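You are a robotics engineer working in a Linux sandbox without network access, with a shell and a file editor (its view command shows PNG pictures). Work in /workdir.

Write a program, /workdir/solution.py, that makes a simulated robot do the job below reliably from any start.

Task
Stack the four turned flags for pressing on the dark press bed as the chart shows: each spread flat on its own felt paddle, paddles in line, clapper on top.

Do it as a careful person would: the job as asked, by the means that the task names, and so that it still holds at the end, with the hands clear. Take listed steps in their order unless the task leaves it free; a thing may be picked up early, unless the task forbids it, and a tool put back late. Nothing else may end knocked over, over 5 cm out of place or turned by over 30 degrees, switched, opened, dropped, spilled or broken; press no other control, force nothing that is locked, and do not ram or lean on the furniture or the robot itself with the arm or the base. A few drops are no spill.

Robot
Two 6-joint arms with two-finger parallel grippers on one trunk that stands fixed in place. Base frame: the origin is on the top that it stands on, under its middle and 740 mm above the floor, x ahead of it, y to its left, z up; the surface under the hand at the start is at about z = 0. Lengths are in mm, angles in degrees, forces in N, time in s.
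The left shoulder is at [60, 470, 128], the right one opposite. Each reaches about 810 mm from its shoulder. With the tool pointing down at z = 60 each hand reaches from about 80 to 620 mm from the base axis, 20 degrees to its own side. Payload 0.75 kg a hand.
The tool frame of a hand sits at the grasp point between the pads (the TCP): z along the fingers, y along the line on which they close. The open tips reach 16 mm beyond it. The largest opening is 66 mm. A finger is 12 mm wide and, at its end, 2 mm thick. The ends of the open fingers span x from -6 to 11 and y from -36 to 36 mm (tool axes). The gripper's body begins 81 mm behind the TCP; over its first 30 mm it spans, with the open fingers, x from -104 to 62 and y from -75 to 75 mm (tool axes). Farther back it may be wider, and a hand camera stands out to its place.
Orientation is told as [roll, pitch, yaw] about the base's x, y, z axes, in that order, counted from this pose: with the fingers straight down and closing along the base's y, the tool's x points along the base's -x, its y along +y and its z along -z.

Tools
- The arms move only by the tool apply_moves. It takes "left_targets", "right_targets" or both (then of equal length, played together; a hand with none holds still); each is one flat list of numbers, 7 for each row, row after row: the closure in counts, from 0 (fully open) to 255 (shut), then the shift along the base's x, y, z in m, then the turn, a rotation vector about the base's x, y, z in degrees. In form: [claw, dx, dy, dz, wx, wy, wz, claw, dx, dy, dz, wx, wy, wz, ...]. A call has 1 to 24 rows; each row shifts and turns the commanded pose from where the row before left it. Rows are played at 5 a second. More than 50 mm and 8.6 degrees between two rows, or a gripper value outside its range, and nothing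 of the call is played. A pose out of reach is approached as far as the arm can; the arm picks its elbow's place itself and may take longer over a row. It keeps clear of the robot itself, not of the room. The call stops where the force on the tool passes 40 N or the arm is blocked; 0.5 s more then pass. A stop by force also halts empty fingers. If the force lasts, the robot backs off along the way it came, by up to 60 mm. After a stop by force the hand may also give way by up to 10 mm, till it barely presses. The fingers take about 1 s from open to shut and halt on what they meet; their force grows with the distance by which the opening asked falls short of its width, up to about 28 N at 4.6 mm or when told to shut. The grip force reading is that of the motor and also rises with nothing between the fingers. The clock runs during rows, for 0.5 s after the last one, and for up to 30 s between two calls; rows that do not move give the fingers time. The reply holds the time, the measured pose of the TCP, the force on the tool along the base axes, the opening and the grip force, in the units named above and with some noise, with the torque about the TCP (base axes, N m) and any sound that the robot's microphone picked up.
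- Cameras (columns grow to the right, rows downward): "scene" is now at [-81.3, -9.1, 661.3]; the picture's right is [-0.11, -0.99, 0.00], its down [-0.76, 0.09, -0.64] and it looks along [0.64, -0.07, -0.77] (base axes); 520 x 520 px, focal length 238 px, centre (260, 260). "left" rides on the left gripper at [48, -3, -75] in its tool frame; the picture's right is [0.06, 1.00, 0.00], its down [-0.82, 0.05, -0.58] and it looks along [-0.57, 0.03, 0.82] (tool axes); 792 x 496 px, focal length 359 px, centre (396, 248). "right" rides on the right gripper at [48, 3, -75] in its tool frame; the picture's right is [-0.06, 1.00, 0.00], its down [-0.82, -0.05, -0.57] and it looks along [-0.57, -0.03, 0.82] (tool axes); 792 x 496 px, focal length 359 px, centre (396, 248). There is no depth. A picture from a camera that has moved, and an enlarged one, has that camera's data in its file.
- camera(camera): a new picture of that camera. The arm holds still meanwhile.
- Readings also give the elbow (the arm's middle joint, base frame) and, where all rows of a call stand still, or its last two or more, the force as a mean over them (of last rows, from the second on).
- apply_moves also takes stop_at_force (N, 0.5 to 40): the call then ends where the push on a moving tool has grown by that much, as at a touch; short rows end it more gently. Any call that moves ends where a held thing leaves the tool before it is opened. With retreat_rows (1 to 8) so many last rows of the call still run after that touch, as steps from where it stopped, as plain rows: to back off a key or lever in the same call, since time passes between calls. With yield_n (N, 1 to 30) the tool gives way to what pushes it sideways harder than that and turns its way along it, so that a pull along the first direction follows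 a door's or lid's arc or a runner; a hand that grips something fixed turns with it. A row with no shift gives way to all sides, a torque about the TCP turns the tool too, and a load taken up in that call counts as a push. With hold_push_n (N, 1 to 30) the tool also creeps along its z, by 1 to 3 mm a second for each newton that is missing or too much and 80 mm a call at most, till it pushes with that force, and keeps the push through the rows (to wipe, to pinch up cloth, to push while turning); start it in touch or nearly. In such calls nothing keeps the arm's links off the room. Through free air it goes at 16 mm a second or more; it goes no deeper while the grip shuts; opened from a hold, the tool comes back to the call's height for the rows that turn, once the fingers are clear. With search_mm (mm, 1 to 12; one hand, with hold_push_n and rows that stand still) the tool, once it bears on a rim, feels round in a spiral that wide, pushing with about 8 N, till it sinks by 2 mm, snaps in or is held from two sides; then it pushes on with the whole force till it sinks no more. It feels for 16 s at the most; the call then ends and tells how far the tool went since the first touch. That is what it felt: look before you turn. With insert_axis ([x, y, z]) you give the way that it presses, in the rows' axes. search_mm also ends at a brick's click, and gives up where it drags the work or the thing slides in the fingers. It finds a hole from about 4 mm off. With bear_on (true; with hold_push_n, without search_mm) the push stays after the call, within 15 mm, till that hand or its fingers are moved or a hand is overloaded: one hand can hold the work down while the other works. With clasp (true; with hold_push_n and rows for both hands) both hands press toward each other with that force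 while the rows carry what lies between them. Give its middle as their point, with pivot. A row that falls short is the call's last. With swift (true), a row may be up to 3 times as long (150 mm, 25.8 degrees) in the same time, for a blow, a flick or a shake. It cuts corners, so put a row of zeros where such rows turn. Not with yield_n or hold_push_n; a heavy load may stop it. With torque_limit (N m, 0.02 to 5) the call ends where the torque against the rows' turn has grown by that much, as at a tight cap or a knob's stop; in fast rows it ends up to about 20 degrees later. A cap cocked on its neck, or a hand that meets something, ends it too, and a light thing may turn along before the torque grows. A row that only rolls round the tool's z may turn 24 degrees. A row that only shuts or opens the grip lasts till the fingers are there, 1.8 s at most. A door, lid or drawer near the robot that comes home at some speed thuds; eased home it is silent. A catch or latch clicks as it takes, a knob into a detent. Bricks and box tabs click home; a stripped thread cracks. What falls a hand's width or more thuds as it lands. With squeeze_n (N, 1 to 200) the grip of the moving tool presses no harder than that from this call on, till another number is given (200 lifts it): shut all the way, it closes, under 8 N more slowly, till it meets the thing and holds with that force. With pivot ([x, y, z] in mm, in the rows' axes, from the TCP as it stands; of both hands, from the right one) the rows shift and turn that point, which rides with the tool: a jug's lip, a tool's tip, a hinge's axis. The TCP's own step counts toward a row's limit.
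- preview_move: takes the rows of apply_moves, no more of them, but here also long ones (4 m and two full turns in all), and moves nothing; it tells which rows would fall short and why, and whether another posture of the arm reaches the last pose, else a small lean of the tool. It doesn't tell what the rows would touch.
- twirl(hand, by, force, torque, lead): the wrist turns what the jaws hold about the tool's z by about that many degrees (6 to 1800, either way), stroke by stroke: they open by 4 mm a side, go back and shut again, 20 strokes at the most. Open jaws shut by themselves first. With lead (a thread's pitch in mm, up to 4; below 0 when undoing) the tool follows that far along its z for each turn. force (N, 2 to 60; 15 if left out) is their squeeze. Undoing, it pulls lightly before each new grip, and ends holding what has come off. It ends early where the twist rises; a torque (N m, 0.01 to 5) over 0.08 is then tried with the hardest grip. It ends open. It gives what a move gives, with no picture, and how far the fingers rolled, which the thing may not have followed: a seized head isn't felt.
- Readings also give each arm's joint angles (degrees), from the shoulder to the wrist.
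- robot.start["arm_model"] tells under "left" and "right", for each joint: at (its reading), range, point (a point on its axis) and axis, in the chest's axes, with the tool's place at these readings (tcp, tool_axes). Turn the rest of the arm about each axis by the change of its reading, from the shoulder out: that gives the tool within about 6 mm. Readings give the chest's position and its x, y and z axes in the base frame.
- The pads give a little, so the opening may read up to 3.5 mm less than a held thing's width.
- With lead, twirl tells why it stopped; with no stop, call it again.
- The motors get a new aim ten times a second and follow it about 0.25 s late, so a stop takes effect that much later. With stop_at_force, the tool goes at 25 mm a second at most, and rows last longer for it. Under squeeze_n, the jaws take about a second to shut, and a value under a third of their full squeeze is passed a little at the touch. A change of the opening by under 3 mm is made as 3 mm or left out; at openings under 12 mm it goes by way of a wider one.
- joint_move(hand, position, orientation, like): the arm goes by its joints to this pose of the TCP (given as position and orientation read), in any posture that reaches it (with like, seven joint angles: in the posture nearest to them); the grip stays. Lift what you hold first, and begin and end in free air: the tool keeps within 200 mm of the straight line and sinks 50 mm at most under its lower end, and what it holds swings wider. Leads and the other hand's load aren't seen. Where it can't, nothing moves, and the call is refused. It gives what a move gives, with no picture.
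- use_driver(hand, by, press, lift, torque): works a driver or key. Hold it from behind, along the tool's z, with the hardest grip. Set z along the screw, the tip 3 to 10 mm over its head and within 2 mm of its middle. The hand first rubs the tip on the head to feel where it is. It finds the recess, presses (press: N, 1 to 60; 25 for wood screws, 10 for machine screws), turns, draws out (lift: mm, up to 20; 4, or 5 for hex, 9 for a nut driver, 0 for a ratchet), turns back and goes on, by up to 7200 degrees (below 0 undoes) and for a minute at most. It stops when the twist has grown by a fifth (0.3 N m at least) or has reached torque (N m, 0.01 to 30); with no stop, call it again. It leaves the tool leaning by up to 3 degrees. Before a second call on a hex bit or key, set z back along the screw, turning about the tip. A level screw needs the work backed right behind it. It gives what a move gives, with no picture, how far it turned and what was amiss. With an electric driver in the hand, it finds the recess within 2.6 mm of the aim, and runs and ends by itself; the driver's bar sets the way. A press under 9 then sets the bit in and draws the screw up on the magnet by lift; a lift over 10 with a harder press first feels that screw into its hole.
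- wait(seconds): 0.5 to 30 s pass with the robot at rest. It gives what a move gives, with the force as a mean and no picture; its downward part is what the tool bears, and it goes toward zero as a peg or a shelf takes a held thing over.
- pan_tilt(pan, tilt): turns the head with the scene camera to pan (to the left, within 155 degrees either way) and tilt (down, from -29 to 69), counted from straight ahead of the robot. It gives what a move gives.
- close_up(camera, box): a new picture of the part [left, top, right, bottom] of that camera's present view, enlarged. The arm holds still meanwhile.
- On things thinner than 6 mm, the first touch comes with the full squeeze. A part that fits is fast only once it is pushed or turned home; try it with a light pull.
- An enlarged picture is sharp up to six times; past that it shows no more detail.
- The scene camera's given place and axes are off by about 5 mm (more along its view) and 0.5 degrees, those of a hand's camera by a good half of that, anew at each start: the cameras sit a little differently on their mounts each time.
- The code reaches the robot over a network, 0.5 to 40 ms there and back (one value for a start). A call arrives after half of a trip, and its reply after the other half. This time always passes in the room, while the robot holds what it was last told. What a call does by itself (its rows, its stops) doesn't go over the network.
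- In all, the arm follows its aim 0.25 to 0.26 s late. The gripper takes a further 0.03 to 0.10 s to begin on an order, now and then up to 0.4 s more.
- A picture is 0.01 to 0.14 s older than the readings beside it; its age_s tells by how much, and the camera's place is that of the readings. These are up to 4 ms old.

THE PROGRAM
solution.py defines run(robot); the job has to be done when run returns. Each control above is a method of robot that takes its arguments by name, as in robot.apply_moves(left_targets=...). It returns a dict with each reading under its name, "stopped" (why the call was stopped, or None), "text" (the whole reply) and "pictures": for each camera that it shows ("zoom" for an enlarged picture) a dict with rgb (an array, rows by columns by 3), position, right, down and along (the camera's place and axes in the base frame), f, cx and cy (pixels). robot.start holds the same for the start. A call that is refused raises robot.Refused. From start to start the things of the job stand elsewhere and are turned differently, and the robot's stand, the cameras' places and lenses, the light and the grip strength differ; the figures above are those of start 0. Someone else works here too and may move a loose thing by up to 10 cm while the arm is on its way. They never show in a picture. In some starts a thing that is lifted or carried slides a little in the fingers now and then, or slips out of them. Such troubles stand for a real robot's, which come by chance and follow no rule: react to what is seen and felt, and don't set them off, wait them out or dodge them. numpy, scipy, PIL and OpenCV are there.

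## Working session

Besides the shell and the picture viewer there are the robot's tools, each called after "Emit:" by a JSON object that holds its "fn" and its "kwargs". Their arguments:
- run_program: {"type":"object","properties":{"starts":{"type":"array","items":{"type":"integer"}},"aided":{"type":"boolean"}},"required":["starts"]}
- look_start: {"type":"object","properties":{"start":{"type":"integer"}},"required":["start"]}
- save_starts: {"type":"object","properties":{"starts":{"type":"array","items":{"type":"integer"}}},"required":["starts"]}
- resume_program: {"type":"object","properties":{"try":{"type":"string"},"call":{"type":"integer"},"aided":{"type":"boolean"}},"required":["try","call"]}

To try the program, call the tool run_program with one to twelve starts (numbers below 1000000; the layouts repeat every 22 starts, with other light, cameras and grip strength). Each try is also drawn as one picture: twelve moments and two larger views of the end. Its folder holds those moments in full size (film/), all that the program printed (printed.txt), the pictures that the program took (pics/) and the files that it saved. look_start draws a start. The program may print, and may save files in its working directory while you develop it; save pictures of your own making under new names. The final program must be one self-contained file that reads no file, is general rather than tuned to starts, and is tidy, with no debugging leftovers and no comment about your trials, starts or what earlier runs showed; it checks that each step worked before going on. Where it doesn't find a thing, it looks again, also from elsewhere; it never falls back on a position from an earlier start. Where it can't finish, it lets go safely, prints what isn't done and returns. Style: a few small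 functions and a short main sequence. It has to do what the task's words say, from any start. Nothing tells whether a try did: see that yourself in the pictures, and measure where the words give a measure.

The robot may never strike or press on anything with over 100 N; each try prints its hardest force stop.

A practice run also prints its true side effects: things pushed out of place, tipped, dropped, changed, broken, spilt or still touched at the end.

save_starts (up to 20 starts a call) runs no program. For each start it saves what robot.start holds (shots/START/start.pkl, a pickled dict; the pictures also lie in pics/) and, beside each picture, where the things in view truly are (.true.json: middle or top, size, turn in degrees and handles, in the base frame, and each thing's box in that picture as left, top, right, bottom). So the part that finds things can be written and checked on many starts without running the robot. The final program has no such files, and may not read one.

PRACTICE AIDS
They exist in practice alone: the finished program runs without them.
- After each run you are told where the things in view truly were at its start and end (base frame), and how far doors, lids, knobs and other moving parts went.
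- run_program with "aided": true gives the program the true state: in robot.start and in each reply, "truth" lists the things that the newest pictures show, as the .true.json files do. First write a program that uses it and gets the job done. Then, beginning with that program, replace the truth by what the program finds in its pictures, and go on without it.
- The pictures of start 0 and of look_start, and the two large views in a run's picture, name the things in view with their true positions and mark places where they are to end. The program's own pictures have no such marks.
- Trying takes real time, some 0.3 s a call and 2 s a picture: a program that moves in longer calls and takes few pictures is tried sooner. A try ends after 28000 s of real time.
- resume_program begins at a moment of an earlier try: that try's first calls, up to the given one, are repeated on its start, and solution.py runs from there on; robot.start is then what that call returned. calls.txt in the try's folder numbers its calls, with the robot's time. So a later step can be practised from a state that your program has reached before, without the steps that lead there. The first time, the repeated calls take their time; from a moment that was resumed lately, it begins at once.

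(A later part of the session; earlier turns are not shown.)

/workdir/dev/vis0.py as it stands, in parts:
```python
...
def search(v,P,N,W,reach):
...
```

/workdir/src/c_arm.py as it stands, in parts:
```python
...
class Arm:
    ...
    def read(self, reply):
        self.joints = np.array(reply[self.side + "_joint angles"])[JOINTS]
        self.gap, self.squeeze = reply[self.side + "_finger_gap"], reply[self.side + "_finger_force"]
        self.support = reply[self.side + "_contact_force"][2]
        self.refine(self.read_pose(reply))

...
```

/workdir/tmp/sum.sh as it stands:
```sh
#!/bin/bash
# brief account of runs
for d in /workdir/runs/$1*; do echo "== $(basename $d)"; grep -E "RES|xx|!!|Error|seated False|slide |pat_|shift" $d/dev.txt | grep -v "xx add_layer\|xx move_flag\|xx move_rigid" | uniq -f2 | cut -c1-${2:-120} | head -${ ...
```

Emit:
{"fn": "run_program", "kwargs": {"starts": [0,2,3,7,18,4], "aided": true}}

```text
start 0: the program ran to its end; ended at 192 s after 134 calls; force stops 0; side effects: none; picture: runs/032_start0/film.png
truly, at the start (base frame, mm): felt paddle middle [277.0, -47.0, 19.0], turned -91.0 degrees; felt paddle middle [278.0, 83.0, 19.0], turned -91.0 degrees; felt paddle middle [280.0, 213.0, 19.0], turned -91.0 degrees; felt paddle middle [266.0, 360.0, 19.0], turned -91.0 degrees; turned deer flag middle [394.0, -505.0, 1.0], its own corners [[420.0, -543.0, 1.0], [420.0, -467.0, 1.0], [320.0, -505.0, 1.0], [320.0, -505.0, 1.0]], 100% lying open; turned holly flag middle [267.0, -396.0, 1.0], its own corners [[291.0, -435.0, 1.0], [295.0, -360.0, 1.0], [194.0, -393.0, 0.0], [194.0, -393.0, 0.0]], 100% lying open; turned star flag middle [395.0, -394.0, 1.0], its own corners [[422.0, -432.0, 1.0],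 [421.0, -356.0, 1.0], [322.0, -394.0, 0.0], [322.0, -394.0, 0.0]], 100% lying open; turned forest flag middle [259.0, -521.0, 1.0], its own corners [[272.0, -564.0, 1.0], [296.0, -493.0, 1.0], [189.0, -499.0, 0.0], [189.0, -499.0, 0.0]], 100% lying open; wooden clapper middle [429.0, -49.0, 40.0], turned -172.0 degrees; dark press bed middle [319.0, -324.0, 22.0], turned 22.0 degrees
truly, at the end (base frame, mm): felt paddle middle [311.0, -329.0, 41.0], turned -64.0 degrees; felt paddle middle [311.0, -333.0, 55.0], turned -67.0 degrees; felt paddle middle [280.0, 213.0, 19.0], turned -91.0 degrees; felt paddle middle [266.0, 360.0, 19.0], turned -91.0 degrees; turned deer flag middle [367.0, -282.0, 50.0], its own corners [[399.0, -294.0, 54.0], [374.0, -243.0, 54.0], [308.0, -310.0, 49.0], [308.0, -310.0, 49.0]], 92% lying open; turned holly flag middle [267.0, -396.0, 1.0], its own corners [[291.0, -435.0, 1.0], [295.0, -360.0, 1.0], [194.0, -393.0, 0.0], [194.0, -393.0, 0.0]], 100% lying open; turned star flag middle [395.0, -394.0, 1.0], its own corners [[422.0, -432.0, 1.0], [421.0, -356.0, 1.0], [322.0, -394.0, 0.0], [322.0, -394.0, 0.0]], 100% lying open; turned forest flag middle [259.0, -521.0, 1.0], its own corners [[272.0, -564.0, 1.0], [296.0, -493.0, 1.0], [189.0, -499.0, 0.0], [189.0, -499.0, 0.0]], 100% lying open; wooden clapper middle [429.0, -49.0, 40.0], turned -172.0 degrees; dark press bed middle [319.0, -324.0, 22.0], turned 22.0 degrees
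Looking again: no hand can get at the holly
Looking again: no hand can get at the holly
Looking again: no hand can get at the holly
Looking again: no hand can get at the holly
Looking again: no hand can get at the holly
Not stacked: holly, paddle, star, paddle, forest, clapper

start 2: the program ran to its end; ended at 380 s after 195 calls; force stops 0; side effects: none; picture: runs/032_start2/film.png
truly, at the start (base frame, mm): felt paddle middle [210.0, -53.0, 19.0], turned 84.0 degrees; felt paddle middle [281.0, 72.0, 19.0], turned -91.0 degrees; felt paddle middle [258.0, 206.0, 19.0], turned -77.0 degrees; felt paddle middle [218.0, 374.0, 19.0], turned -81.0 degrees; turned deer flag middle [394.0, -505.0, 1.0], its own corners [[420.0, -543.0, 1.0], [420.0, -467.0, 1.0], [320.0, -505.0, 1.0], [320.0, -505.0, 1.0]], 100% lying open; turned holly flag middle [267.0, -396.0, 1.0], its own corners [[291.0, -435.0, 1.0], [294.0, -360.0, 1.0], [193.0, -393.0, 0.0], [193.0, -393.0, 0.0]], 100% lying open; turned star flag middle [395.0, -394.0, 1.0], its own corners [[422.0, -432.0, 1.0], [420.0, -356.0, 1.0], [322.0, -394.0, 0.0], [322.0, -394.0, 0.0]], 100% lying open; turned forest flag middle [259.0, -521.0, 1.0], its own corners [[272.0, -565.0, 1.0], [295.0, -493.0, 1.0], [189.0, -500.0, 0.0], [189.0, -500.0, 0.0]], 100% lying open; wooden clapper middle [445.0, 3.0, 40.0], turned -1.0 degrees; dark press bed middle [326.0, -260.0, 24.0], turned 49.0 degrees; blue project board middle [341.0, 35.0, 6.0], turned -91.0 degrees; pressing chart middle [625.0, 47.0, 133.0], turned -91.0 degrees
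truly, at the end (base frame, mm): felt paddle middle [321.0, -257.0, 43.0], turned -132.0 degrees; felt paddle middle [322.0, -256.0, 56.0], turned -131.0 degrees; felt paddle middle [322.0, -255.0, 69.0], turned -131.0 degrees; felt paddle middle [218.0, 374.0, 19.0], turned -81.0 degrees; turned star flag middle [356.0, -281.0, 76.0], its own corners [[351.0, -326.0, 76.0], [401.0, -270.0, 76.0], [302.0, -234.0, 77.0], [302.0, -234.0, 77.0]], 100% lying open; turned forest flag middle [259.0, -521.0, 1.0], its own corners [[272.0, -565.0, 1.0], [295.0, -493.0, 1.0], [189.0, -500.0, 0.0], [189.0, -500.0, 0.0]], 100% lying open; wooden clapper middle [445.0, 3.0, 40.0], turned -1.0 degrees; dark press bed middle [326.0, -260.0, 24.0], turned 49.0 degrees
Looking again: no hand can get at the paddle
Looking again: no hand can get at the paddle
Looking again: no hand can get at the paddle
Looking again: no hand can get at the paddle
Looking again: no hand can get at the paddle
Not stacked: paddle, forest, clapper

start 3: the program ran to its end; ended at 426 s after 343 calls; force stops 0; side effects: none; picture: runs/032_start3/film.png
truly, at the start (base frame, mm): felt paddle middle [286.0, -41.0, 19.0], turned -91.0 degrees; felt paddle middle [287.0, 89.0, 19.0], turned -91.0 degrees; felt paddle middle [228.0, 219.0, 19.0], turned 83.0 degrees; felt paddle middle [247.0, 400.0, 19.0], turned 5.0 degrees; turned deer flag middle [394.0, -505.0, 1.0], its own corners [[420.0, -543.0, 1.0], [420.0, -467.0, 1.0], [320.0, -505.0, 1.0], [320.0, -505.0, 1.0]], 100% lying open; turned holly flag middle [267.0, -396.0, 1.0], its own corners [[291.0, -435.0, 1.0], [294.0, -360.0, 1.0], [194.0, -393.0, 0.0], [194.0, -393.0, 0.0]], 100% lying open; turned star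 flag middle [395.0, -394.0, 1.0], its own corners [[422.0, -432.0, 1.0], [421.0, -356.0, 1.0], [322.0, -394.0, 0.0], [322.0, -394.0, 0.0]], 100% lying open; turned forest flag middle [259.0, -521.0, 1.0], its own corners [[272.0, -564.0, 1.0], [296.0, -493.0, 1.0], [189.0, -499.0, 0.0], [189.0, -499.0, 0.0]], 100% lying open; wooden clapper middle [451.0, 117.0, 40.0], turned 83.0 degrees; dark press bed middle [315.0, -247.0, 24.0], turned 14.0 degrees; blue project board middle [347.0, 53.0, 6.0], turned -91.0 degrees; pressing chart middle [625.0, 50.0, 133.0], turned -90.0 degrees
truly, at the end (base frame, mm): felt paddle middle [308.0, -250.0, 43.0], turned -76.0 degrees; felt paddle middle [309.0, -251.0, 56.0], turned -76.0 degrees; felt paddle middle [307.0, -251.0, 69.0], turned -76.0 degrees; felt paddle middle [304.0, -253.0, 83.0], turned -74.0 degrees; wooden clapper middle [321.0, -249.0, 117.0], turned -75.0 degrees; dark press bed middle [315.0, -247.0, 24.0], turned 14.0 degrees
The stack is complete.

start 7: the program ran to its end; ended at 462 s after 355 calls; force stops 0; side effects: none; picture: runs/032_start7/film.png
truly, at the start (base frame, mm): felt paddle middle [232.0, -32.0, 19.0], turned 89.0 degrees; felt paddle middle [277.0, 102.0, 19.0], turned -89.0 degrees; felt paddle middle [206.0, 231.0, 19.0], turned 95.0 degrees; felt paddle middle [266.0, 418.0, 19.0], turned 96.0 degrees; turned deer flag middle [394.0, -505.0, 1.0], its own corners [[420.0, -543.0, 1.0], [420.0, -467.0, 1.0], [320.0, -505.0, 1.0], [320.0, -505.0, 1.0]], 100% lying open; turned holly flag middle [267.0, -396.0, 1.0], its own corners [[291.0, -435.0, 1.0], [294.0, -360.0, 1.0], [194.0, -393.0, 0.0], [194.0, -393.0, 0.0]], 100% lying open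; turned star flag middle [395.0, -394.0, 1.0], its own corners [[422.0, -432.0, 1.0], [421.0, -356.0, 1.0], [322.0, -394.0, 0.0], [322.0, -394.0, 0.0]], 100% lying open; turned forest flag middle [259.0, -521.0, 1.0], its own corners [[272.0, -564.0, 1.0], [296.0, -493.0, 1.0], [189.0, -499.0, 0.0], [189.0, -499.0, 0.0]], 100% lying open; wooden clapper middle [440.0, 118.0, 40.0], turned 22.0 degrees; dark press bed middle [378.0, -262.0, 24.0], turned -162.0 degrees
truly, at the end (base frame, mm): felt paddle middle [370.0, -264.0, 43.0], turned -72.0 degrees; felt paddle middle [371.0, -262.0, 56.0], turned -72.0 degrees; felt paddle middle [368.0, -262.0, 69.0], turned -72.0 degrees; felt paddle middle [368.0, -264.0, 82.0], turned -72.0 degrees; turned forest flag middle [428.0, -248.0, 89.0], its own corners [[463.0, -276.0, 94.0], [443.0, -206.0, 90.0], [359.0, -269.0, 89.0], [359.0, -269.0, 89.0]], 100% lying open; wooden clapper middle [383.0, -258.0, 117.0], turned -72.0 degrees; dark press bed middle [378.0, -262.0, 24.0], turned -162.0 degrees
The stack is complete.

start 18: the program ran to its end; ended at 332 s after 210 calls; force stops 0; side effects: none; picture: runs/032_start18/film.png
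truly, at the start (base frame, mm): felt paddle middle [273.0, -59.0, 19.0], turned -88.0 degrees; felt paddle middle [198.0, 92.0, 19.0], turned -91.0 degrees; felt paddle middle [266.0, 201.0, 19.0], turned -88.0 degrees; felt paddle middle [262.0, 331.0, 19.0], turned -88.0 degrees; turned deer flag middle [394.0, -505.0, 1.0], its own corners [[420.0, -543.0, 1.0], [420.0, -467.0, 1.0], [320.0, -505.0, 1.0], [320.0, -505.0, 1.0]], 100% lying open; turned holly flag middle [267.0, -396.0, 1.0], its own corners [[291.0, -435.0, 1.0], [294.0, -360.0, 1.0], [194.0, -393.0, 0.0], [194.0, -393.0, 0.0]], 100% lying open; turned star flag middle [395.0, -394.0, 1.0], its own corners [[422.0, -432.0, 1.0], [421.0, -356.0, 1.0], [322.0, -394.0, 0.0], [322.0, -394.0, 0.0]], 100% lying open; turned forest flag middle [259.0, -521.0, 1.0], its own corners [[272.0, -564.0, 1.0], [296.0, -493.0, 1.0], [189.0, -499.0, 0.0], [189.0, -499.0, 0.0]], 100% lying open; wooden clapper middle [436.0, 11.0, 40.0], turned 2.0 degrees; dark press bed middle [322.0, -312.0, 23.0], turned -103.0 degrees; pressing chart middle [619.0, 114.0, 133.0], turned -88.0 degrees
truly, at the end (base frame, mm): felt paddle middle [317.0, -309.0, 42.0], turned -103.0 degrees; felt paddle middle [316.0, -310.0, 56.0], turned -104.0 degrees; felt paddle middle [314.0, -310.0, 69.0], turned -103.0 degrees; felt paddle middle [262.0, 331.0, 19.0], turned -88.0 degrees; turned star flag middle [395.0, -394.0, 1.0], its own corners [[422.0, -432.0, 1.0], [421.0, -356.0, 1.0], [322.0, -394.0, 0.0], [322.0, -394.0, 0.0]], 100% lying open; turned forest flag middle [259.0, -521.0, 1.0], its own corners [[272.0, -564.0, 1.0], [296.0, -493.0, 1.0], [189.0, -499.0, 0.0], [189.0, -499.0, 0.0]], 100% lying open; wooden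 clapper middle [436.0, 11.0, 40.0], turned 2.0 degrees; dark press bed middle [323.0, -312.0, 23.0], turned -103.0 degrees
Looking again: no hand can get at the star
Looking again: no hand can get at the star
Looking again: no hand can get at the paddle
Looking again: no hand can get at the paddle
Looking again: no hand can get at the paddle
Not stacked: paddle, deer, paddle, holly, paddle, star, paddle, forest, clapper

start 4: the program ran to its end; ended at 408 s after 319 calls; force stops 0; side effects: none; picture: runs/032_start4/film.png
truly, at the start (base frame, mm): felt paddle middle [221.0, -75.0, 19.0], turned 87.0 degrees; felt paddle middle [291.0, 72.0, 19.0], turned -90.0 degrees; felt paddle middle [291.0, 202.0, 19.0], turned -90.0 degrees; felt paddle middle [291.0, 427.0, 17.0], turned -69.0 degrees; turned deer flag middle [394.0, -505.0, 1.0], its own corners [[420.0, -543.0, 1.0], [420.0, -467.0, 1.0], [320.0, -505.0, 1.0], [320.0, -505.0, 1.0]], 100% lying open; turned holly flag middle [267.0, -396.0, 1.0], its own corners [[291.0, -435.0, 1.0], [294.0, -360.0, 1.0], [193.0, -393.0, 0.0], [193.0, -393.0, 0.0]], 100% lying open; turned star flag middle [395.0, -394.0, 1.0], its own corners [[422.0, -432.0, 1.0], [420.0, -356.0, 1.0], [322.0, -394.0, 0.0], [322.0, -394.0, 0.0]], 100% lying open; turned forest flag middle [259.0, -521.0, 1.0], its own corners [[272.0, -565.0, 1.0], [295.0, -493.0, 1.0], [189.0, -500.0, 0.0], [189.0, -500.0, 0.0]], 100% lying open; wooden clapper middle [398.0, -98.0, 40.0], turned 16.0 degrees; dark press bed middle [393.0, -294.0, 24.0], turned 107.0 degrees
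truly, at the end (base frame, mm): felt paddle middle [377.0, -261.0, 43.0], turned -73.0 degrees; felt paddle middle [377.0, -260.0, 56.0], turned -73.0 degrees; felt paddle middle [377.0, -259.0, 69.0], turned -73.0 degrees; felt paddle middle [377.0, -260.0, 82.0], turned -72.0 degrees; wooden clapper middle [390.0, -252.0, 117.0], turned -72.0 degrees; dark press bed middle [384.0, -258.0, 24.0], turned 107.0 degrees
Looking again: the paddle has slipped in the fingers
While putting back: the paddle has slipped in the fingers
The stack is complete.
```

```bash
cd /workdir; tmp/sum.sh 032 130 16
```

```text
== 032_start0
51 t67   RES deer [[49, -35, 16], [51, 28, 16], [-31, -9, 12]] 0.83 37/66
76 t97   seated False [ 0.  -4.8  4.1  0.1 -4.1 -4.6]
100 t116   seated False [-2.  -0.6  3.   0.4 -2.3  0.2]
100 t116 pat_down
116 t132 DONE paddle 3
134 t138 END p[-17 147   0   0] c[ 136 -259    0  -81] p[  38 -533   22   27] p[  39 -538   36   24] deer[[76, -7, 20], [76, 50, 20], [-12, 18, 15]] 0.92 holly[[-82, -87, -33], [-46, -21, -33], [-151, -6, -34]] 1.0 star[[37, -141, -33], [69, -72, -33], [-37, -63, -34]] 1.0 forest[[-144, -197, -47], [-94, -141, -47], [-195, -105, -48]] 1.0
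== 032_start18
51 t73   RES deer [[43, -37, 17], [50, 35, 13], [-39, -2, 13]] 0.99 53/66
79 t103 slide right holly (259 -401 0|135 t0.0) grip (-43 1 16|120 t0.0) to (345 -487 0|135 t0.0)
115 t160   RES holly [[49, -32, 13], [49, 34, 20], [-36, 6, 12]] 0.92 52/66
170 t221   seated False [ 0.5 -1.2  2.6  1.3 -3.5 -0.5]
170 t221 pat_down
200 t278   seated False [ 22.2 -12.1   0.2  -5.6  -2.9  -0. ]
203 t278   seated False [ 25.5 -10.8   0.6  -5.7  -2.9   0. ]
206 t278   seated False [ 25.6 -10.8   0.5  -5.8  -2.7   0. ]
186 t237 DONE paddle 5
210 t278 END c[ 145 -326    0   90] p[  32 -646   23  -15] p[  31 -647   37  -16] p[  29 -647   50  -15] deer? holly? star[[112, -96, -34], [94, -22, -34], [6, -82, -35]] 1.0 forest[[-4, -259, -34], [3, -184, -34], [-100, -214, -35]] 1.0
== 032_start2
53 t76   RES deer [[50, -37, 13], [53, 37, 13], [-43, 2, 13]] 1.0 66/66
105 t134   RES holly [[49, -39, 13], [56, 35, 13], [-40, 4, 13]] 1.0 63/66
177 t220   RES star [[50, -35, 14], [51, 41, 14], [-47, 3, 15]] 1.0 51/66
177 t220 DONE star 6
195 t254 END c[ 148 -402    0   80] p[  -4 -653   24  -51] p[  -2 -652   37  -50] p[  -2 -651   50  -50] deer? holly? star[[50, -35, 14], [51, 41, 14], [-47, 3, 15]] 1.0 forest[[152, -262, -35], [121, -193, -35], [47, -269, -36]] 1.0
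== 032_start3
53 t75   RES deer [[54, -39, 13], [57, 36, 13], [-37, -6, 12]] 1.0 62/66
101 t133   RES holly [[47, -37, 13], [51, 35, 13], [-38, 0, 13]] 0.99 58/66
176 t233   RES star [[45, -30, 20], [47, 35, 19], [-40, 0, 13]] 0.89 49/66
228 t295   seated False [ 2.7  5.4  3.2 -0.5 -3.6  2.2]
272 t342   RES forest [[49, -35, 22], [52, 36, 16], [-35, -4, 14]] 0.96 62/66
337 t422 DONE clapper 9
343 t426 END p[ 1 -1 13  0] p[-1 -1 26  0] p[-5 -1 40  2] c[-5 -2 53  1] deer? holly? star? forest?
== 032_start4
68 t107   RES deer [[51, -38, 13], [49, 36, 13], [-44, -2, 13]] 1.0 65/66
118 t169   RES holly [[42, -37, 13], [40, 37, 14], [-56, 1, 13]] 1.0 59/66
190 t260   RES star [[37, -37, 13], [44, 38, 14], [-47, 2, 14]] 1.0 64/66
199 t269   xx look the paddle has slipped in the fingers
199 t269   xx check_load the paddle has slipped in the fingers
201 t270   xx look the paddle has slipped in the fingers
201 t270   xx check_load the paddle has slipped in the fingers
286 t378   RES forest [[51, -37, 14], [51, 38, 14], [-43, -1, 13]] 1.0 63/66
313 t404 DONE clapper 9
319 t408 END p[ 0  1 13  0] p[ 1  2 26  0] p[ 0  1 39  1] c[-3  5 53  1] deer? holly? star? forest?
== 032_start7
56 t77   RES deer [[54, -37, 13], [55, 36, 14], [-30, 2, 12]] 0.97 53/66
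110 t143   RES holly [[52, -32, 13], [48, 28, 13], [-36, -5, 13]] 0.81 41/66
195 t255   RES star [[47, 43, 14], [-16, 12, 14], [58, -63, 14]] 1.0 28/62
195 t255   seated False [ 13.    4.1   0.1   0.   -0.  117.5]
197 t259   RES star [[47, 43, 14], [-16, 12, 14], [58, -63, 14]] 1.0 51/66
199 t260   RES star [[47, 43, 14], [-16, 12, 14], [58, -63, 14]] 1.0 48/64
218 t290   RES star [[51, -33, 23], [46, 30, 31], [-48, -1, 14]] 1.0 41/65
291 t388   RES forest [[61, -32, 20], [60, 33, 14], [-25, -1, 15]] 0.91 37/66
349 t458 DONE clapper 9
355 t461 END p[ 2  2 13  0] p[-1  3 26  0] p[-2  1 39  0] c[-4  2 53  0] deer? holly? star? forest[[69, -41, 19], [71, 32, 15], [-28, -2, 14]] 1.0
```

```bash
cd /workdir && cat > tmp/lays.py <<'EOF'
import re,sys,glob,numpy as np
for d in sorted(sum([glob.glob(f'/workdir/runs/{p}*') for p in sys.argv[1:]],[])):
    T=open(d+'/dev.txt').read().split('\n'); cur=None
    for l in T:
        if 'move_flag right' in l: cur=dict(p=[],s=[],g=[],name=l.split()[4],t=[])
        if cur is None: continue
        if m:=re.search(r't(\d+) +press \(\S+ \S+ (\S+)\|\S+ t(\S+)\) gap (\S+) F \[.*, (\S+)\]',l): cur['p'].append(m.groups())
        if m:=re.search(r'step \(\S+ \S+ (\S+)\|.*\[(.*)\] Fz (\S+)',l): cur['s'].append((m.group(1),m.group(2).split()[-1],m.group(3)))
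        if m:=re.search(r'grip change.*gap (\S+)',l): cur['g'].append(m.group(1))
        if (m:=re.search(r'RES \w+ (\[\[.*\]\]) (\S+)',l)) and len(cur['p'])>1:
            C=np.array(eval(m.group(1))); a,b=cur['p'][:2]
            print(d[-11:].strip('/s'),cur['name'][:2],'td',cur['s'][-2][0],cur['s'][-2][2],'z',a[1],b[1],'F',a[4],b[4],'T',int(b[0])-int(a[0]),'gap',b[3],cur['g'][-1:], 'rel',cur['s'][-1][1:],'=> len %.0f w %.0f'%(np.linalg.norm((C[:2].mean(0)-C[2])[:2]),np.linalg.norm((C[0]-C[1])[:2])),'base %.0f'%C[:2,0].mean(),'z',C[:,2],m.group(2)); cur=None
EOF
python3 tmp/lays.py 024 032; grep -m2 survey runs/032_start0/dev.txt runs/032_start18/dev.txt | cut -c1-400
```

```text
024_start2 de td 18 8.2 z 19 20 F 7.8 9.1 T 6 gap 4.0 ['3.0'] rel ('-0.4', '3.8') => len 84 w 72 base 48 z [14 18 13] 0.99
024_start2 ho td 20 7.5 z 20 20 F 10.2 9.2 T 6 gap 2.5 ['2.5'] rel ('-0.5', '3.2') => len 86 w 72 base 48 z [17 14 13] 1.0
024_start2 st td 16 10.1 z 19 19 F 5.4 8.0 T 7 gap 2.8 ['2.8'] rel ('-2.', '3.2') => len 88 w 75 base 45 z [26 26 26] 1.0
024_start3 de td 18 11.3 z 19 19 F 9.7 10.4 T 2 gap 2.1 ['2.0'] rel ('-3.4', '4.7') => len 85 w 69 base 42 z [15 13 12] 0.96
024_start3 st td 14 7.9 z 15 15 F 10.7 8.6 T 6 gap 3.1 ['2.9'] rel ('-2.3', '17.9') => len 94 w 74 base 46 z [15 13 13] 1.0
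024_start5 de td 18 9.8 z 19 19 F 7.1 7.5 T 7 gap 3.4 ['3.4'] rel ('-0.2', '3.6') => len 96 w 72 base 48 z [12 14 12] 1.0
024_start5 ho td 18 10.0 z 19 19 F 8.2 7.8 T 6 gap 3.4 ['3.4'] rel ('-0.', '3.3') => len 96 w 73 base 50 z [12 14 12] 1.0
024_start5 st td 18 7.5 z 19 19 F 10.2 8.8 T 3 gap 2.2 ['2.2'] rel ('-0.3', '3.7') => len 92 w 73 base 48 z [14 13 13] 1.0
024_start5 st td 91 7.3 z 92 92 F 9.9 8.1 T 3 gap 2.2 ['2.0'] rel ('-0.4', '4.0') => len 88 w 73 base 49 z [13 14 16] 1.0
024_start5 fo td 20 10.3 z 21 21 F 7.8 7.9 T 2 gap 1.6 ['1.6'] rel ('-0.2', '2.7') => len 94 w 65 base 50 z [12 25 13] 1.0
032_start0 de td 18 8.1 z 20 20 F 7.9 9.0 T 2 gap 5.1 ['2.4'] rel ('-3.2', '8.0') => len 81 w 63 base 50 z [16 16 12] 0.83
032_start18 de td 18 7.3 z 19 19 F 8.9 8.9 T 7 gap 2.4 ['2.4'] rel ('-0.7', '2.5') => len 86 w 72 base 46 z [17 13 13] 0.99
032_start18 ho td 20 10.5 z 20 20 F 7.3 9.8 T 7 gap 6.2 ['1.9'] rel ('-2.4', '6.6') => len 85 w 66 base 49 z [13 20 12] 0.92
032_start2 de td 18 10.4 z 20 20 F 8.5 9.1 T 6 gap 6.8 ['6.5'] rel ('0.4', '2.7') => len 95 w 74 base 52 z [13 13 13] 1.0
032_start2 ho td 20 10.7 z 20 20 F 8.8 11.1 T 2 gap 6.5 ['6.0'] rel ('-0.1', '3.8') => len 93 w 74 base 52 z [13 13 13] 1.0
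032_start2 st td 18 7.2 z 19 19 F 7.7 9.0 T 2 gap 6.5 ['5.8'] rel ('0.4', '3.4') => len 98 w 76 base 50 z [14 14 15] 1.0
032_start3 de td 16 12.3 z 19 19 F 6.1 8.3 T 6 gap 2.9 ['2.7'] rel ('-2.7', '4.2') => len 93 w 75 base 56 z [13 13 12] 1.0
032_start3 ho td 18 20.8 z 19 19 F 4.4 9.1 T 3 gap 2.3 ['2.2'] rel ('-2.7', '4.0') => len 87 w 72 base 49 z [13 13 13] 0.99
032_start3 st td 16 11.2 z 19 19 F 8.5 9.8 T 7 gap 3.2 ['2.0'] rel ('-2.4', '4.2') => len 86 w 65 base 46 z [20 19 13] 0.89
032_start3 fo td 20 16.9 z 21 21 F 7.4 10.5 T 2 gap 5.5 ['2.1'] rel ('-1.7', '4.2') => len 86 w 71 base 50 z [22 16 14] 0.96
032_start4 de td 16 9.4 z 19 19 F 9.2 7.9 T 2 gap 6.5 ['6.0'] rel ('0.1', '3.3') => len 94 w 74 base 50 z [13 13 13] 1.0
032_start4 ho td 18 15.1 z 19 19 F 4.8 9.4 T 7 gap 3.2 ['3.2'] rel ('1.6', '4.1') => len 97 w 74 base 41 z [13 14 13] 1.0
032_start4 st td 18 7.9 z 18 18 F 9.5 8.7 T 7 gap 3.2 ['3.1'] rel ('0.8', '5.2') => len 88 w 75 base 40 z [13 14 14] 1.0
032_start4 fo td 18 17.3 z 19 20 F 6.1 10.2 T 2 gap 6.5 ['6.1'] rel ('1.3', '1.0') => len 94 w 75 base 51 z [14 14 13] 1.0
032_start7 de td 18 13.8 z 20 20 F 6.4 8.8 T 3 gap 1.9 ['1.9'] rel ('-1.8', '4.7') => len 85 w 73 base 54 z [13 14 12] 0.97
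032_start7 ho td 20 12.4 z 21 21 F 8.0 9.3 T 6 gap 6.1 ['1.9'] rel ('-2.6', '3.3') => len 86 w 60 base 50 z [13 13 13] 0.81
032_start7 st td 12 17.8 z 17 17 F 6.5 9.6 T 7 gap 2.5 ['2.5'] rel ('-0.3', '4.0') => len 100 w 70 base 16 z [14 14 14] 1.0
032_start7 st td 91 14.0 z 94 94 F 5.5 9.3 T 6 gap 1.9 ['1.9'] rel ('1.5', '4.5') => len 97 w 63 base 48 z [23 31 14] 1.0
032_start7 fo td 22 10.6 z 22 22 F 9.7 9.3 T 6 gap 6.1 ['1.9'] rel ('-2.1', '5.4') => len 86 w 65 base 60 z [20 14 15] 0.91
runs/032_start0/dev.txt:6 t2 survey stack 0 boa(329 50 0|-1 t0.0) bed(313 -321 9|22 t1.9) pad(291 216 12|-1 t0.0) pad(287 -45 12|-1 t0.0) pad(289 86 12|-1 t0.0) pad(276 363 12|-1 t0.0) cla(421 -46 12|98 t0.0) dee(378 -503 -0|0 t0.0) hol(253 -394 0|-3 t0.0) for(244 -517 -0|-18 t0.0)
runs/032_start0/dev.txt:121 t138 survey stack 3 boa(329 50 0|-1 t0.0) bed(311 -321 11|22 t2.6) pad(321 -319 34|24 t2.5) dee(334 -314 44|26 t2.6) pad(320 -322 48|23 t3.6) pad(291 217 12|-1 t0.0) pad(276 364 12|-1 t0.0) cla(422 -46 12|99 t0.0) hol(253 -393 0|-3 t0.0) for(244 -516 -0|-18 t0.1)
runs/032_start18/dev.txt:7 t4 survey stack 0 boa(340 29 -0|1 t0.0) bed(331 -322 12|-14 t0.0) pad(296 194 12|1 t0.0) pad(293 324 12|1 t0.0) pad(302 -67 12|1 t0.0) pad(227 83 12|-1 t0.0) cla(451 2 17|91 t12.4) dee(396 -516 -0|-0 t0.0) hol(260 -401 0|135 t0.0) for(262 -530 -0|-18 t0.0)
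runs/032_start18/dev.txt:193 t255 survey stack 5 boa(340 29 -0|1 t0.0) bed(334 -319 12|-14 t0.0) pad(342 -324 36|-15 t0.0) dee(364 -326 47|-12 t0.0) pad(342 -330 49|-14 t0.0) hol(366 -327 60|-17 t0.0) pad(342 -323 62|-14 t0.0) pad(293 323 12|2 t0.0) cla(449 0 12|91 t0.0) for(264 -532 -0|-18 t0.0)
```

```bash
cd /workdir && ls && wc -l src/*.py dev/*.py && cat build.sh && cat src/a_geometry.py src/b_vision.py
```

```text
__pycache__
build.sh
dev
pics
runs
shots
solution.py
src
start0
tmp
   71 src/a_geometry.py
  287 src/b_vision.py
  229 src/c_arm.py
  267 src/d_cell.py
  335 src/e_task.py
   55 dev/base.py
   22 dev/e1.py
   13 dev/e10.py
    8 dev/e11.py
   28 dev/e2.py
   21 dev/e3.py
   13 dev/e4.py
   20 dev/e5.py
   21 dev/e6.py
   26 dev/e7.py
    3 dev/e8.py
   28 dev/e9.py
   79 dev/hook.py
   26 dev/kin.py
   18 dev/log.py
   18 dev/util.py
   73 dev/vis0.py
 1661 total
#!/bin/sh
cd /workdir; cat src/a_geometry.py src/b_vision.py src/c_arm.py src/d_cell.py src/e_task.py "$@" > solution.py; python3 -m py_compile solution.py
"""Stack four flags for pressing as the chart shows: paddle, flag, ..., clapper.

Lengths are in mm and angles in degrees. A pose is a 4 x 4 matrix in the base frame.
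A hand's pose has z pointing back along the fingers and y along their closing line.
"""
from itertools import product

import cv2
import numpy as np
from numpy.linalg import inv, norm
from scipy.linalg import block_diag

CHART_ORDER = ("deer", "holly", "star", "forest")


class Trouble(Exception):
    """A step did not work out; look again before going on."""


# ---------------------------------------------------------------- geometry

def rotation(vector):
    return cv2.Rodrigues(np.radians(np.asarray(vector, float)))[0]


def frame(position, axes):
    result = np.eye(4)
    result[:3, :3], result[:3, 3] = axes, position
    return result


def pose(x=0, y=0, z=0, yaw=0, pitch=0, roll=0):
    return frame((x, y, z), rotation((0, 0, yaw)) @ rotation((0, pitch, 0)) @ rotation((roll, 0, 0)))


def nudged(start, twist):
    """The pose shifted by twist[:3] and turned about its own origin by twist[3:]."""
    return frame(start[:3, 3] + twist[:3], rotation(twist[3:]) @ start[:3, :3])


def between(start, end):
    """The twist that takes one pose to another."""
    turn = cv2.Rodrigues(end[:3, :3] @ start[:3, :3].T)[0].ravel()
    return np.r_[end[:3, 3] - start[:3, 3], np.degrees(turn)]


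def spread(*twist):
    """The doubt (a covariance) about a pose that may be wrong by about this twist."""
    return np.diag(np.square(twist))


def apply(transform, points):
    return np.asarray(points) @ transform[:3, :3].T + transform[:3, 3]


def raised(start, by):
    return pose(z=by) @ start


def heading(of):
    return np.degrees(np.arctan2(of[1, 0], of[0, 0]))


def tilt(of):
    return np.degrees(np.arccos(min(of[2, 2], 1)))


def wrapped(angle, period=360):
    return (angle + period / 2) % period - period / 2


# ---------------------------------------------------------------- the things

# Colours as (log red/blue, log red/green, log brightness), counted from the table top's.
COLOUR_GAIN = np.array([1.0, 1.5, 0.45])
COLOURS = {name: COLOUR_GAIN * value for name, value in dict(
    table=(0, 0, 0), board=(-0.6, -0.26, -0.04), bed=(0.04, 0.12, -0.4), wood=(0, 0, 0.15),
    felt=(-0.42, -0.15, -0.25), clapper=(0.23, 0.12, -0.3), deer=(-0.07, -0.07, -0.47),
    holly=(0.75, 1, -0.84), star=(-0.27, -0.11, 0.23), forest=(-0.25, -0.19, -0.85)).items()}


class Shape:
    """Outline and bulk of one kind of thing, in a frame at the middle of its underside.

    edges: (start, end, height seen from outside, from inside, colour inside, outside or None)
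    boxes: (least x, greatest x, half width, height, colour on top)
    give: how far the true edges may be from these
    """

    def __init__(self, edges, boxes, yaws, give=1):
        self.edges, self.boxes, self.yaws, self.give = edges, boxes, yaws, give
        self.lines = []
        for start, end, *_ in edges:
            along = np.subtract(end, start)
            points = np.linspace(start, end, int(norm(along) / 4) + 1)
            self.lines.append((np.c_[points, np.zeros(len(points))],
                               np.array([along[1], -along[0], 0]) / norm(along)))
        self.rim = np.vstack([points for points, _ in self.lines])


def sides(back, front, half, trim, which, *looks):
    """Edges of a rectangle, short of its corners: front, left, back, right."""
    ends = {"f": ((front, trim - half), (front, half - trim)), "l": ((front - trim, half), (back + trim, half)),
            "b": ((back, half - trim), (back, trim - half)), "r": ((back + trim, -half), (front - trim, -half))}
    return [(*ends[side], *looks) for side in which]


def flag_shape(colour, crease=0):
    """A pennant, shortened by what the crease of a pinch takes up."""
    side = np.array([[-62, 1.8], [-5, 23.4], [25, 34.8], [30, 36.7]]) + np.outer((1, 1, -1, -1), (crease / 2, 0))
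    side, base = side if crease else side[[0, 3]], 33.3 - crease / 2
    ends = [((base, -34), (base, 34)), *zip(side[1:], side), *zip(side * (1, -1), side[1:] * (1, -1))]
    return Shape([(*pair, 1, 1, colour, None) for pair in ends], [], range(0, 360, 5), 1 + crease / 4)


FELT_EDGES = sides(-66, 66, 42.2, 5, "lr", 13, 10.7, "felt", "wood") + sides(-66, 66, 42.2, 5, "bf", 10.7, 9, "felt", "wood")
SHAPES = {
    "board": Shape(sides(-160, 160, 380, 5, "flbr", 12, 12, "board", None),
                   [(-160, 160, 380, 12, "board")], range(-12, 13)),
    "bed": Shape(sides(-93.5, 93.5, 93.5, 8, "flbr", 3.5, 22.5, "bed", None),
                 [(-95, 95, 95, 24, "bed")], range(-45, 45, 3)),
    "felt": Shape(FELT_EDGES[:3], [], []),
    "paddle": Shape(FELT_EDGES + sides(-67.5, 67.5, 49.7, 8, "lr", 0.5, 13, "wood", None)
                    + sides(-103.5, -67.5, 15, 5, "lbr", 0, 10, "wood", None),
                    [(-67.5, 67.5, 50, 13, "felt"), (-103.5, -67.5, 15, 10, "wood")], range(0, 360, 5)),
    "clapper": Shape(sides(-51, 51, 46, 8, "flbr", 2, 27, "clapper", None),
                     [(-52, 52, 47, 30, "clapper"), (-42, 42, 13, 56, "clapper")], range(0, 180, 5)),
    **{name: flag_shape(name) for name in CHART_ORDER}}
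CREASED = {name: flag_shape(name, 11) for name in CHART_ORDER}    # flags that have been pinched

KNOWN = spread(1.5, 1.5, 0.5, 0.3, 0.3, 0.8)
FLAT = spread(5, 5, 0.5, 0.3, 0.3, 4)
FREE = spread(5, 5, 3, 4, 4, 4)
STEADY = spread(*[0.1] * 6)


class Thing:
    def __init__(self, kind, where, shape=None):
        self.kind, self.shape, self.pose = kind, shape or SHAPES[kind], where
        self.matched = self.shown = 0

    @property
    def place(self):
        return self.pose[:3, 3]

    @property
    def rim(self):
        return apply(self.pose, self.shape.rim)

    @property
    def confirmed(self):
        """Whether the last picture showed its outline where it was expected."""
        return self.matched >= max(10, 0.55 * self.shown)

    def distance(self, points):
        """How far outside its footprint the points lie, for each of its boxes."""
        x, y, _ = np.moveaxis(apply(inv(self.pose), points), -1, 0)
        return [np.maximum(np.maximum(back - x, x - front), abs(y) - half)
                for back, front, half, *_ in self.shape.boxes]

    def hides(self, eye, points):
        eye, points = apply(inv(self.pose), eye), apply(inv(self.pose), points)
        hidden, ray = np.zeros(points.shape[:-1], bool), points - eye + 1e-6
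        short = 1 - 6 / norm(ray, axis=-1)
        for back, front, half, height, _ in self.shape.boxes:
            one = (np.array([back - 1, -half - 1, 1]) - eye) / ray
            other = (np.array([front + 1, half + 1, height]) - eye) / ray
            hidden |= np.minimum(one, other).max(-1) < np.minimum(np.maximum(one, other).min(-1), short)
        return hidden


def ground(things, points, below=np.inf, margin=0):
    """Height and colour of the top surface at the points, of things that stand below a height."""
    height = np.zeros(np.shape(points)[:-1])
    colour = np.zeros(np.shape(points))
    for thing in things:
        if thing.place[2] < below:
            for box, distance in zip(thing.shape.boxes, thing.distance(points)):
                over = (distance < margin) & (thing.place[2] + box[3] > height)
                height = np.where(over, thing.place[2] + box[3], height)
                colour = np.where(over[..., None], COLOURS[box[4]], colour)
    return height, colour


# ---------------------------------------------------------------- pictures

class View:
    """A picture, taken by a camera that is mounted on some carrier."""

    def __init__(self, picture, carrier, mount):
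        self.carrier, self.mount = carrier, mount
        self.focus, self.centre = picture["f"], np.array([picture["cx"], picture["cy"]]) - 0.5
        logs = np.log(cv2.GaussianBlur(picture["rgb"].astype(np.float32), (0, 0), 1) + 12)
        red, green, blue = np.moveaxis(logs, -1, 0)
        self.colours = (np.dstack([red - blue, red - green, logs.mean(2)]) * COLOUR_GAIN).astype(np.float32)
        self.clear = np.pad(np.ones(np.subtract(red.shape, 6), np.float32), 3)

    @property
    def camera(self):
        return self.carrier @ self.mount

    @property
    def eye(self):
        return self.camera[:3, 3]

    def project(self, points):
        local = apply(inv(self.camera), points)
        return self.centre + self.focus * local[..., :2] / np.maximum(local[..., 2:], 1)

    def mask(self, points):
        outline = cv2.convexHull(self.project(points).astype(np.int32))
        cv2.fillConvexPoly(self.clear, outline, 0)
        cv2.polylines(self.clear, [outline], True, 0, 6)

    def shows(self, points, things):
        shown = sample(cv2.erode(self.clear, np.ones((7, 7))), self.project(points)) > 0.99
        for thing in things:
            shown &= ~thing.hides(self.eye, points)
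        return shown


def camera_pose(picture):
    axes = np.c_[picture["right"], picture["down"], picture["along"]]
    left, _, right = np.linalg.svd(axes)
    return frame(picture["position"], left @ right)


def sample(image, pixels):
    grid = np.atleast_2d(pixels[..., 0]).astype(np.float32), np.atleast_2d(pixels[..., 1]).astype(np.float32)
    return cv2.remap(image, *grid, cv2.INTER_LINEAR).reshape(pixels.shape[:-1] + image.shape[2:])


def unit(vectors):
    return vectors / (norm(vectors, axis=-1, keepdims=True) + 1e-9)


def backdrop(view, things, points, level):
    """The colours seen past the points, of what lies no higher than a level."""
    height, rays = np.full(len(points), level), points - view.eye
    for _ in range(3):
        spots = view.eye + rays * ((height - view.eye[2]) / np.minimum(rays[:, 2], -1))[:, None]
        top, colours = ground(things, spots, level - 7)
        height = np.minimum(top, height)
    return colours


def outline(view, thing, things):
    """Points of a thing's edges that the view shows: places, outward normals, colour steps."""
    parts = []
    for (points, normal), (_, _, low, high, inside, outside) in zip(thing.shape.lines, thing.shape.edges):
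        points, normal = apply(thing.pose, points), thing.pose[:3, :3] @ normal
        points = points + thing.pose[:3, 2] * (low if (view.eye - points[0]) @ normal > 0 else high)
        beyond = COLOURS[outside] if outside else backdrop(view, things, points + 2 * normal, thing.place[2])
        parts.append(np.c_[points, np.broadcast_to(normal, points.shape),
                           np.broadcast_to(COLOURS[inside] - beyond, points.shape)])
    parts = np.vstack(parts)
    return parts[view.shows(parts[:, :3], [other for other in things if other is not thing])]


def edge_offsets(view, pixels, across, steps, reach):
    """How many pixels along `across` each expected colour step is found; nan if it is not."""
    span = np.arange(-int(reach.max()) - 3, int(reach.max()) + 4)
    lines = pixels[:, None] + span[:, None] * across[:, None]
    level = np.einsum("ijk,ik->ij", sample(view.colours, lines), unit(steps))
    level[sample(view.clear, lines) < 0.99] = np.nan
    drop = (level[:, :-4] + level[:, 1:-3] - level[:, 3:-1] - level[:, 4:]) / 2
    before, peak, after, span = drop[:, :-2], drop[:, 1:-1], drop[:, 2:], span[3:-3]
    plain = 0.35 * norm(steps, axis=1, keepdims=True).clip(0.2)
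    found = (peak > 0.3 * plain) & (peak >= before) & (peak > after) & (abs(span) <= reach[:, None])
    merit = np.where(found, np.minimum(peak / plain, 1 + peak / plain / 10) * (1.5 - abs(span) / reach[:, None] / 2), 0)
    best = np.arange(len(pixels)), merit.argmax(1)
    shift = 0.5 * (before - after)[best] / np.minimum((before - 2 * peak + after)[best], -1e-6)
    return np.where(found[best], span[best[1]] + shift, np.nan)


def fit(view, things, slack, camera_doubt=STEADY):
    """Fit the view's carrier and the things in `slack` to the edges in the picture.

    Returns the carrier's correction, what doubt remains about it, and the things' fitted poses.
    """
    doubt = block_diag(camera_doubt, *slack.values())
    prior, change = inv(doubt), np.zeros(len(doubt))
    carrier, copies = view.carrier, {thing: Thing(thing.kind, thing.pose, thing.shape) for thing in slack}
    scene = [copies.get(thing, thing) for thing in things]
    certainty = prior
    for width in (2.5, 2, 1.3, 0.8, 0.4, 0.2, 0.1):
        outlines = [outline(view, copy, scene) for copy in copies.values()]
        owner = np.repeat(np.arange(len(outlines)), [len(part) for part in outlines])
        points, normals, steps = np.hsplit(np.vstack(outlines), 3)
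        if not len(points):
            owner = close = np.zeros(0, int)
            break
        pixels = view.project(points)
        slope = np.stack([view.project(points + step) - pixels for step in np.eye(3)], -1)
        along = np.einsum("ijk,ik->ij", slope, np.cross(normals, (0, 0, 1)))
        across = unit(along[:, ::-1] * (1, -1))
        across *= np.sign(np.einsum("ijk,ik,ij->i", slope, normals, across))[:, None]
        pull = np.einsum("ij,ijk->ik", across, slope)
        rows = np.zeros((len(points), len(slack) + 1, 6))
        middles = np.array([copy.place for copy in copies.values()])[owner]
        rows[:, 0] = -np.c_[pull, np.radians(np.cross(points - view.carrier[:3, 3], pull))]
        rows[np.arange(len(points)), owner + 1] = np.c_[pull, np.radians(np.cross(points - middles, pull))]
        rows = rows.reshape(len(points), -1)
        give = np.array([thing.shape.give for thing in slack])[owner] * norm(pull, axis=1)
        reach = np.maximum(width * np.sqrt((rows @ doubt * rows).sum(1)), give - 1).clip(3, 60)
        offsets = edge_offsets(view, pixels, across, steps, reach)
        found, offsets, step = ~np.isnan(offsets), np.nan_to_num(offsets), np.zeros(len(doubt))
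        for _ in range(4):
            weights = 0.25 * found / (1 + (4 * (offsets - rows @ step) / reach) ** 2)
            certainty = rows.T * weights @ rows + prior
            step = np.linalg.solve(certainty, rows.T @ (weights * offsets) - prior @ change)
        close = found & (abs(offsets - rows @ step) < give.clip(1.3))
        change += step
        view.carrier = nudged(carrier, change[:6])
        for (thing, copy), twist in zip(copies.items(), change[6:].reshape(-1, 6)):
            copy.pose = nudged(thing.pose, twist)
    for index, thing in enumerate(slack):
        thing.matched, thing.shown = close[owner == index].sum(), (owner == index).sum()
    return change[:6], inv(certainty)[:6, :6], {thing: copy.pose for thing, copy in copies.items()}


def candidates(view, things, shape, height, area, count):
    """The poses in an area at which a shape's outline fits the view best."""
    pitch = 2.5
    pad = int(abs(shape.rim).max() * 1.5 / pitch)
    xs, ys = np.arange(*area[:2], pitch), np.arange(*area[2:], pitch)
    floor = np.dstack([*np.meshgrid(xs, ys, indexing="ij"), np.full((len(xs), len(ys)), height)])
    beneath, toward = ground(things, floor, height - 7)[1], (view.eye - floor).astype(np.float32)

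    def slopes(level, inside, outside):
        points = floor + (0, 0, level)
        colours = cv2.GaussianBlur(sample(view.colours, view.project(points)), (0, 0), 0.9)
        step = unit(COLOURS[inside] - (COLOURS[outside] if outside else beneath))
        slope = np.array([(part * step).sum(-1) for part in np.gradient(-colours, axis=(0, 1))])
        shown = cv2.erode(view.shows(points, things).astype(np.float32), np.ones((3, 3)))
        return np.float32([*slope / np.sqrt((slope ** 2).sum(0) + 0.025 ** 2), shown])

    layers = {key: slopes(*key) for key in {(level, *edge[4:]) for edge in shape.edges for level in edge[2:4]}}
    best, best_yaw = np.zeros((2, *floor.shape[:2]), np.float32)
    for yaw in shape.yaws:
        score, turned = np.zeros_like(best), pose(yaw=yaw)
        for (points, normal), (_, _, low, high, *colours) in zip(shape.lines, shape.edges):
            normal = np.float32(apply(turned, normal))
            x, y, shown = np.where(toward @ normal > 0, layers[low, *colours], layers[high, *colours])
            merit = np.pad(shown * ((x * normal[0] + y * normal[1]).clip(0) ** 3 - 0.3), pad)
            for i, j in np.round(apply(turned, points[::2])[:, :2] / pitch).astype(int) + pad:
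                score += merit[i:i + len(xs), j:j + len(ys)]
        best_yaw[score > best] = yaw
        best = np.maximum(best, score)
    poses = []
    for _ in range(count):
        i, j = np.unravel_index(best.argmax(), best.shape)
        if best[i, j] > 2:
            poses.append(pose(xs[i], ys[j], height, best_yaw[i, j]))
        cv2.circle(best, (int(j), int(i)), 16, 0, -1)
    return poses
```

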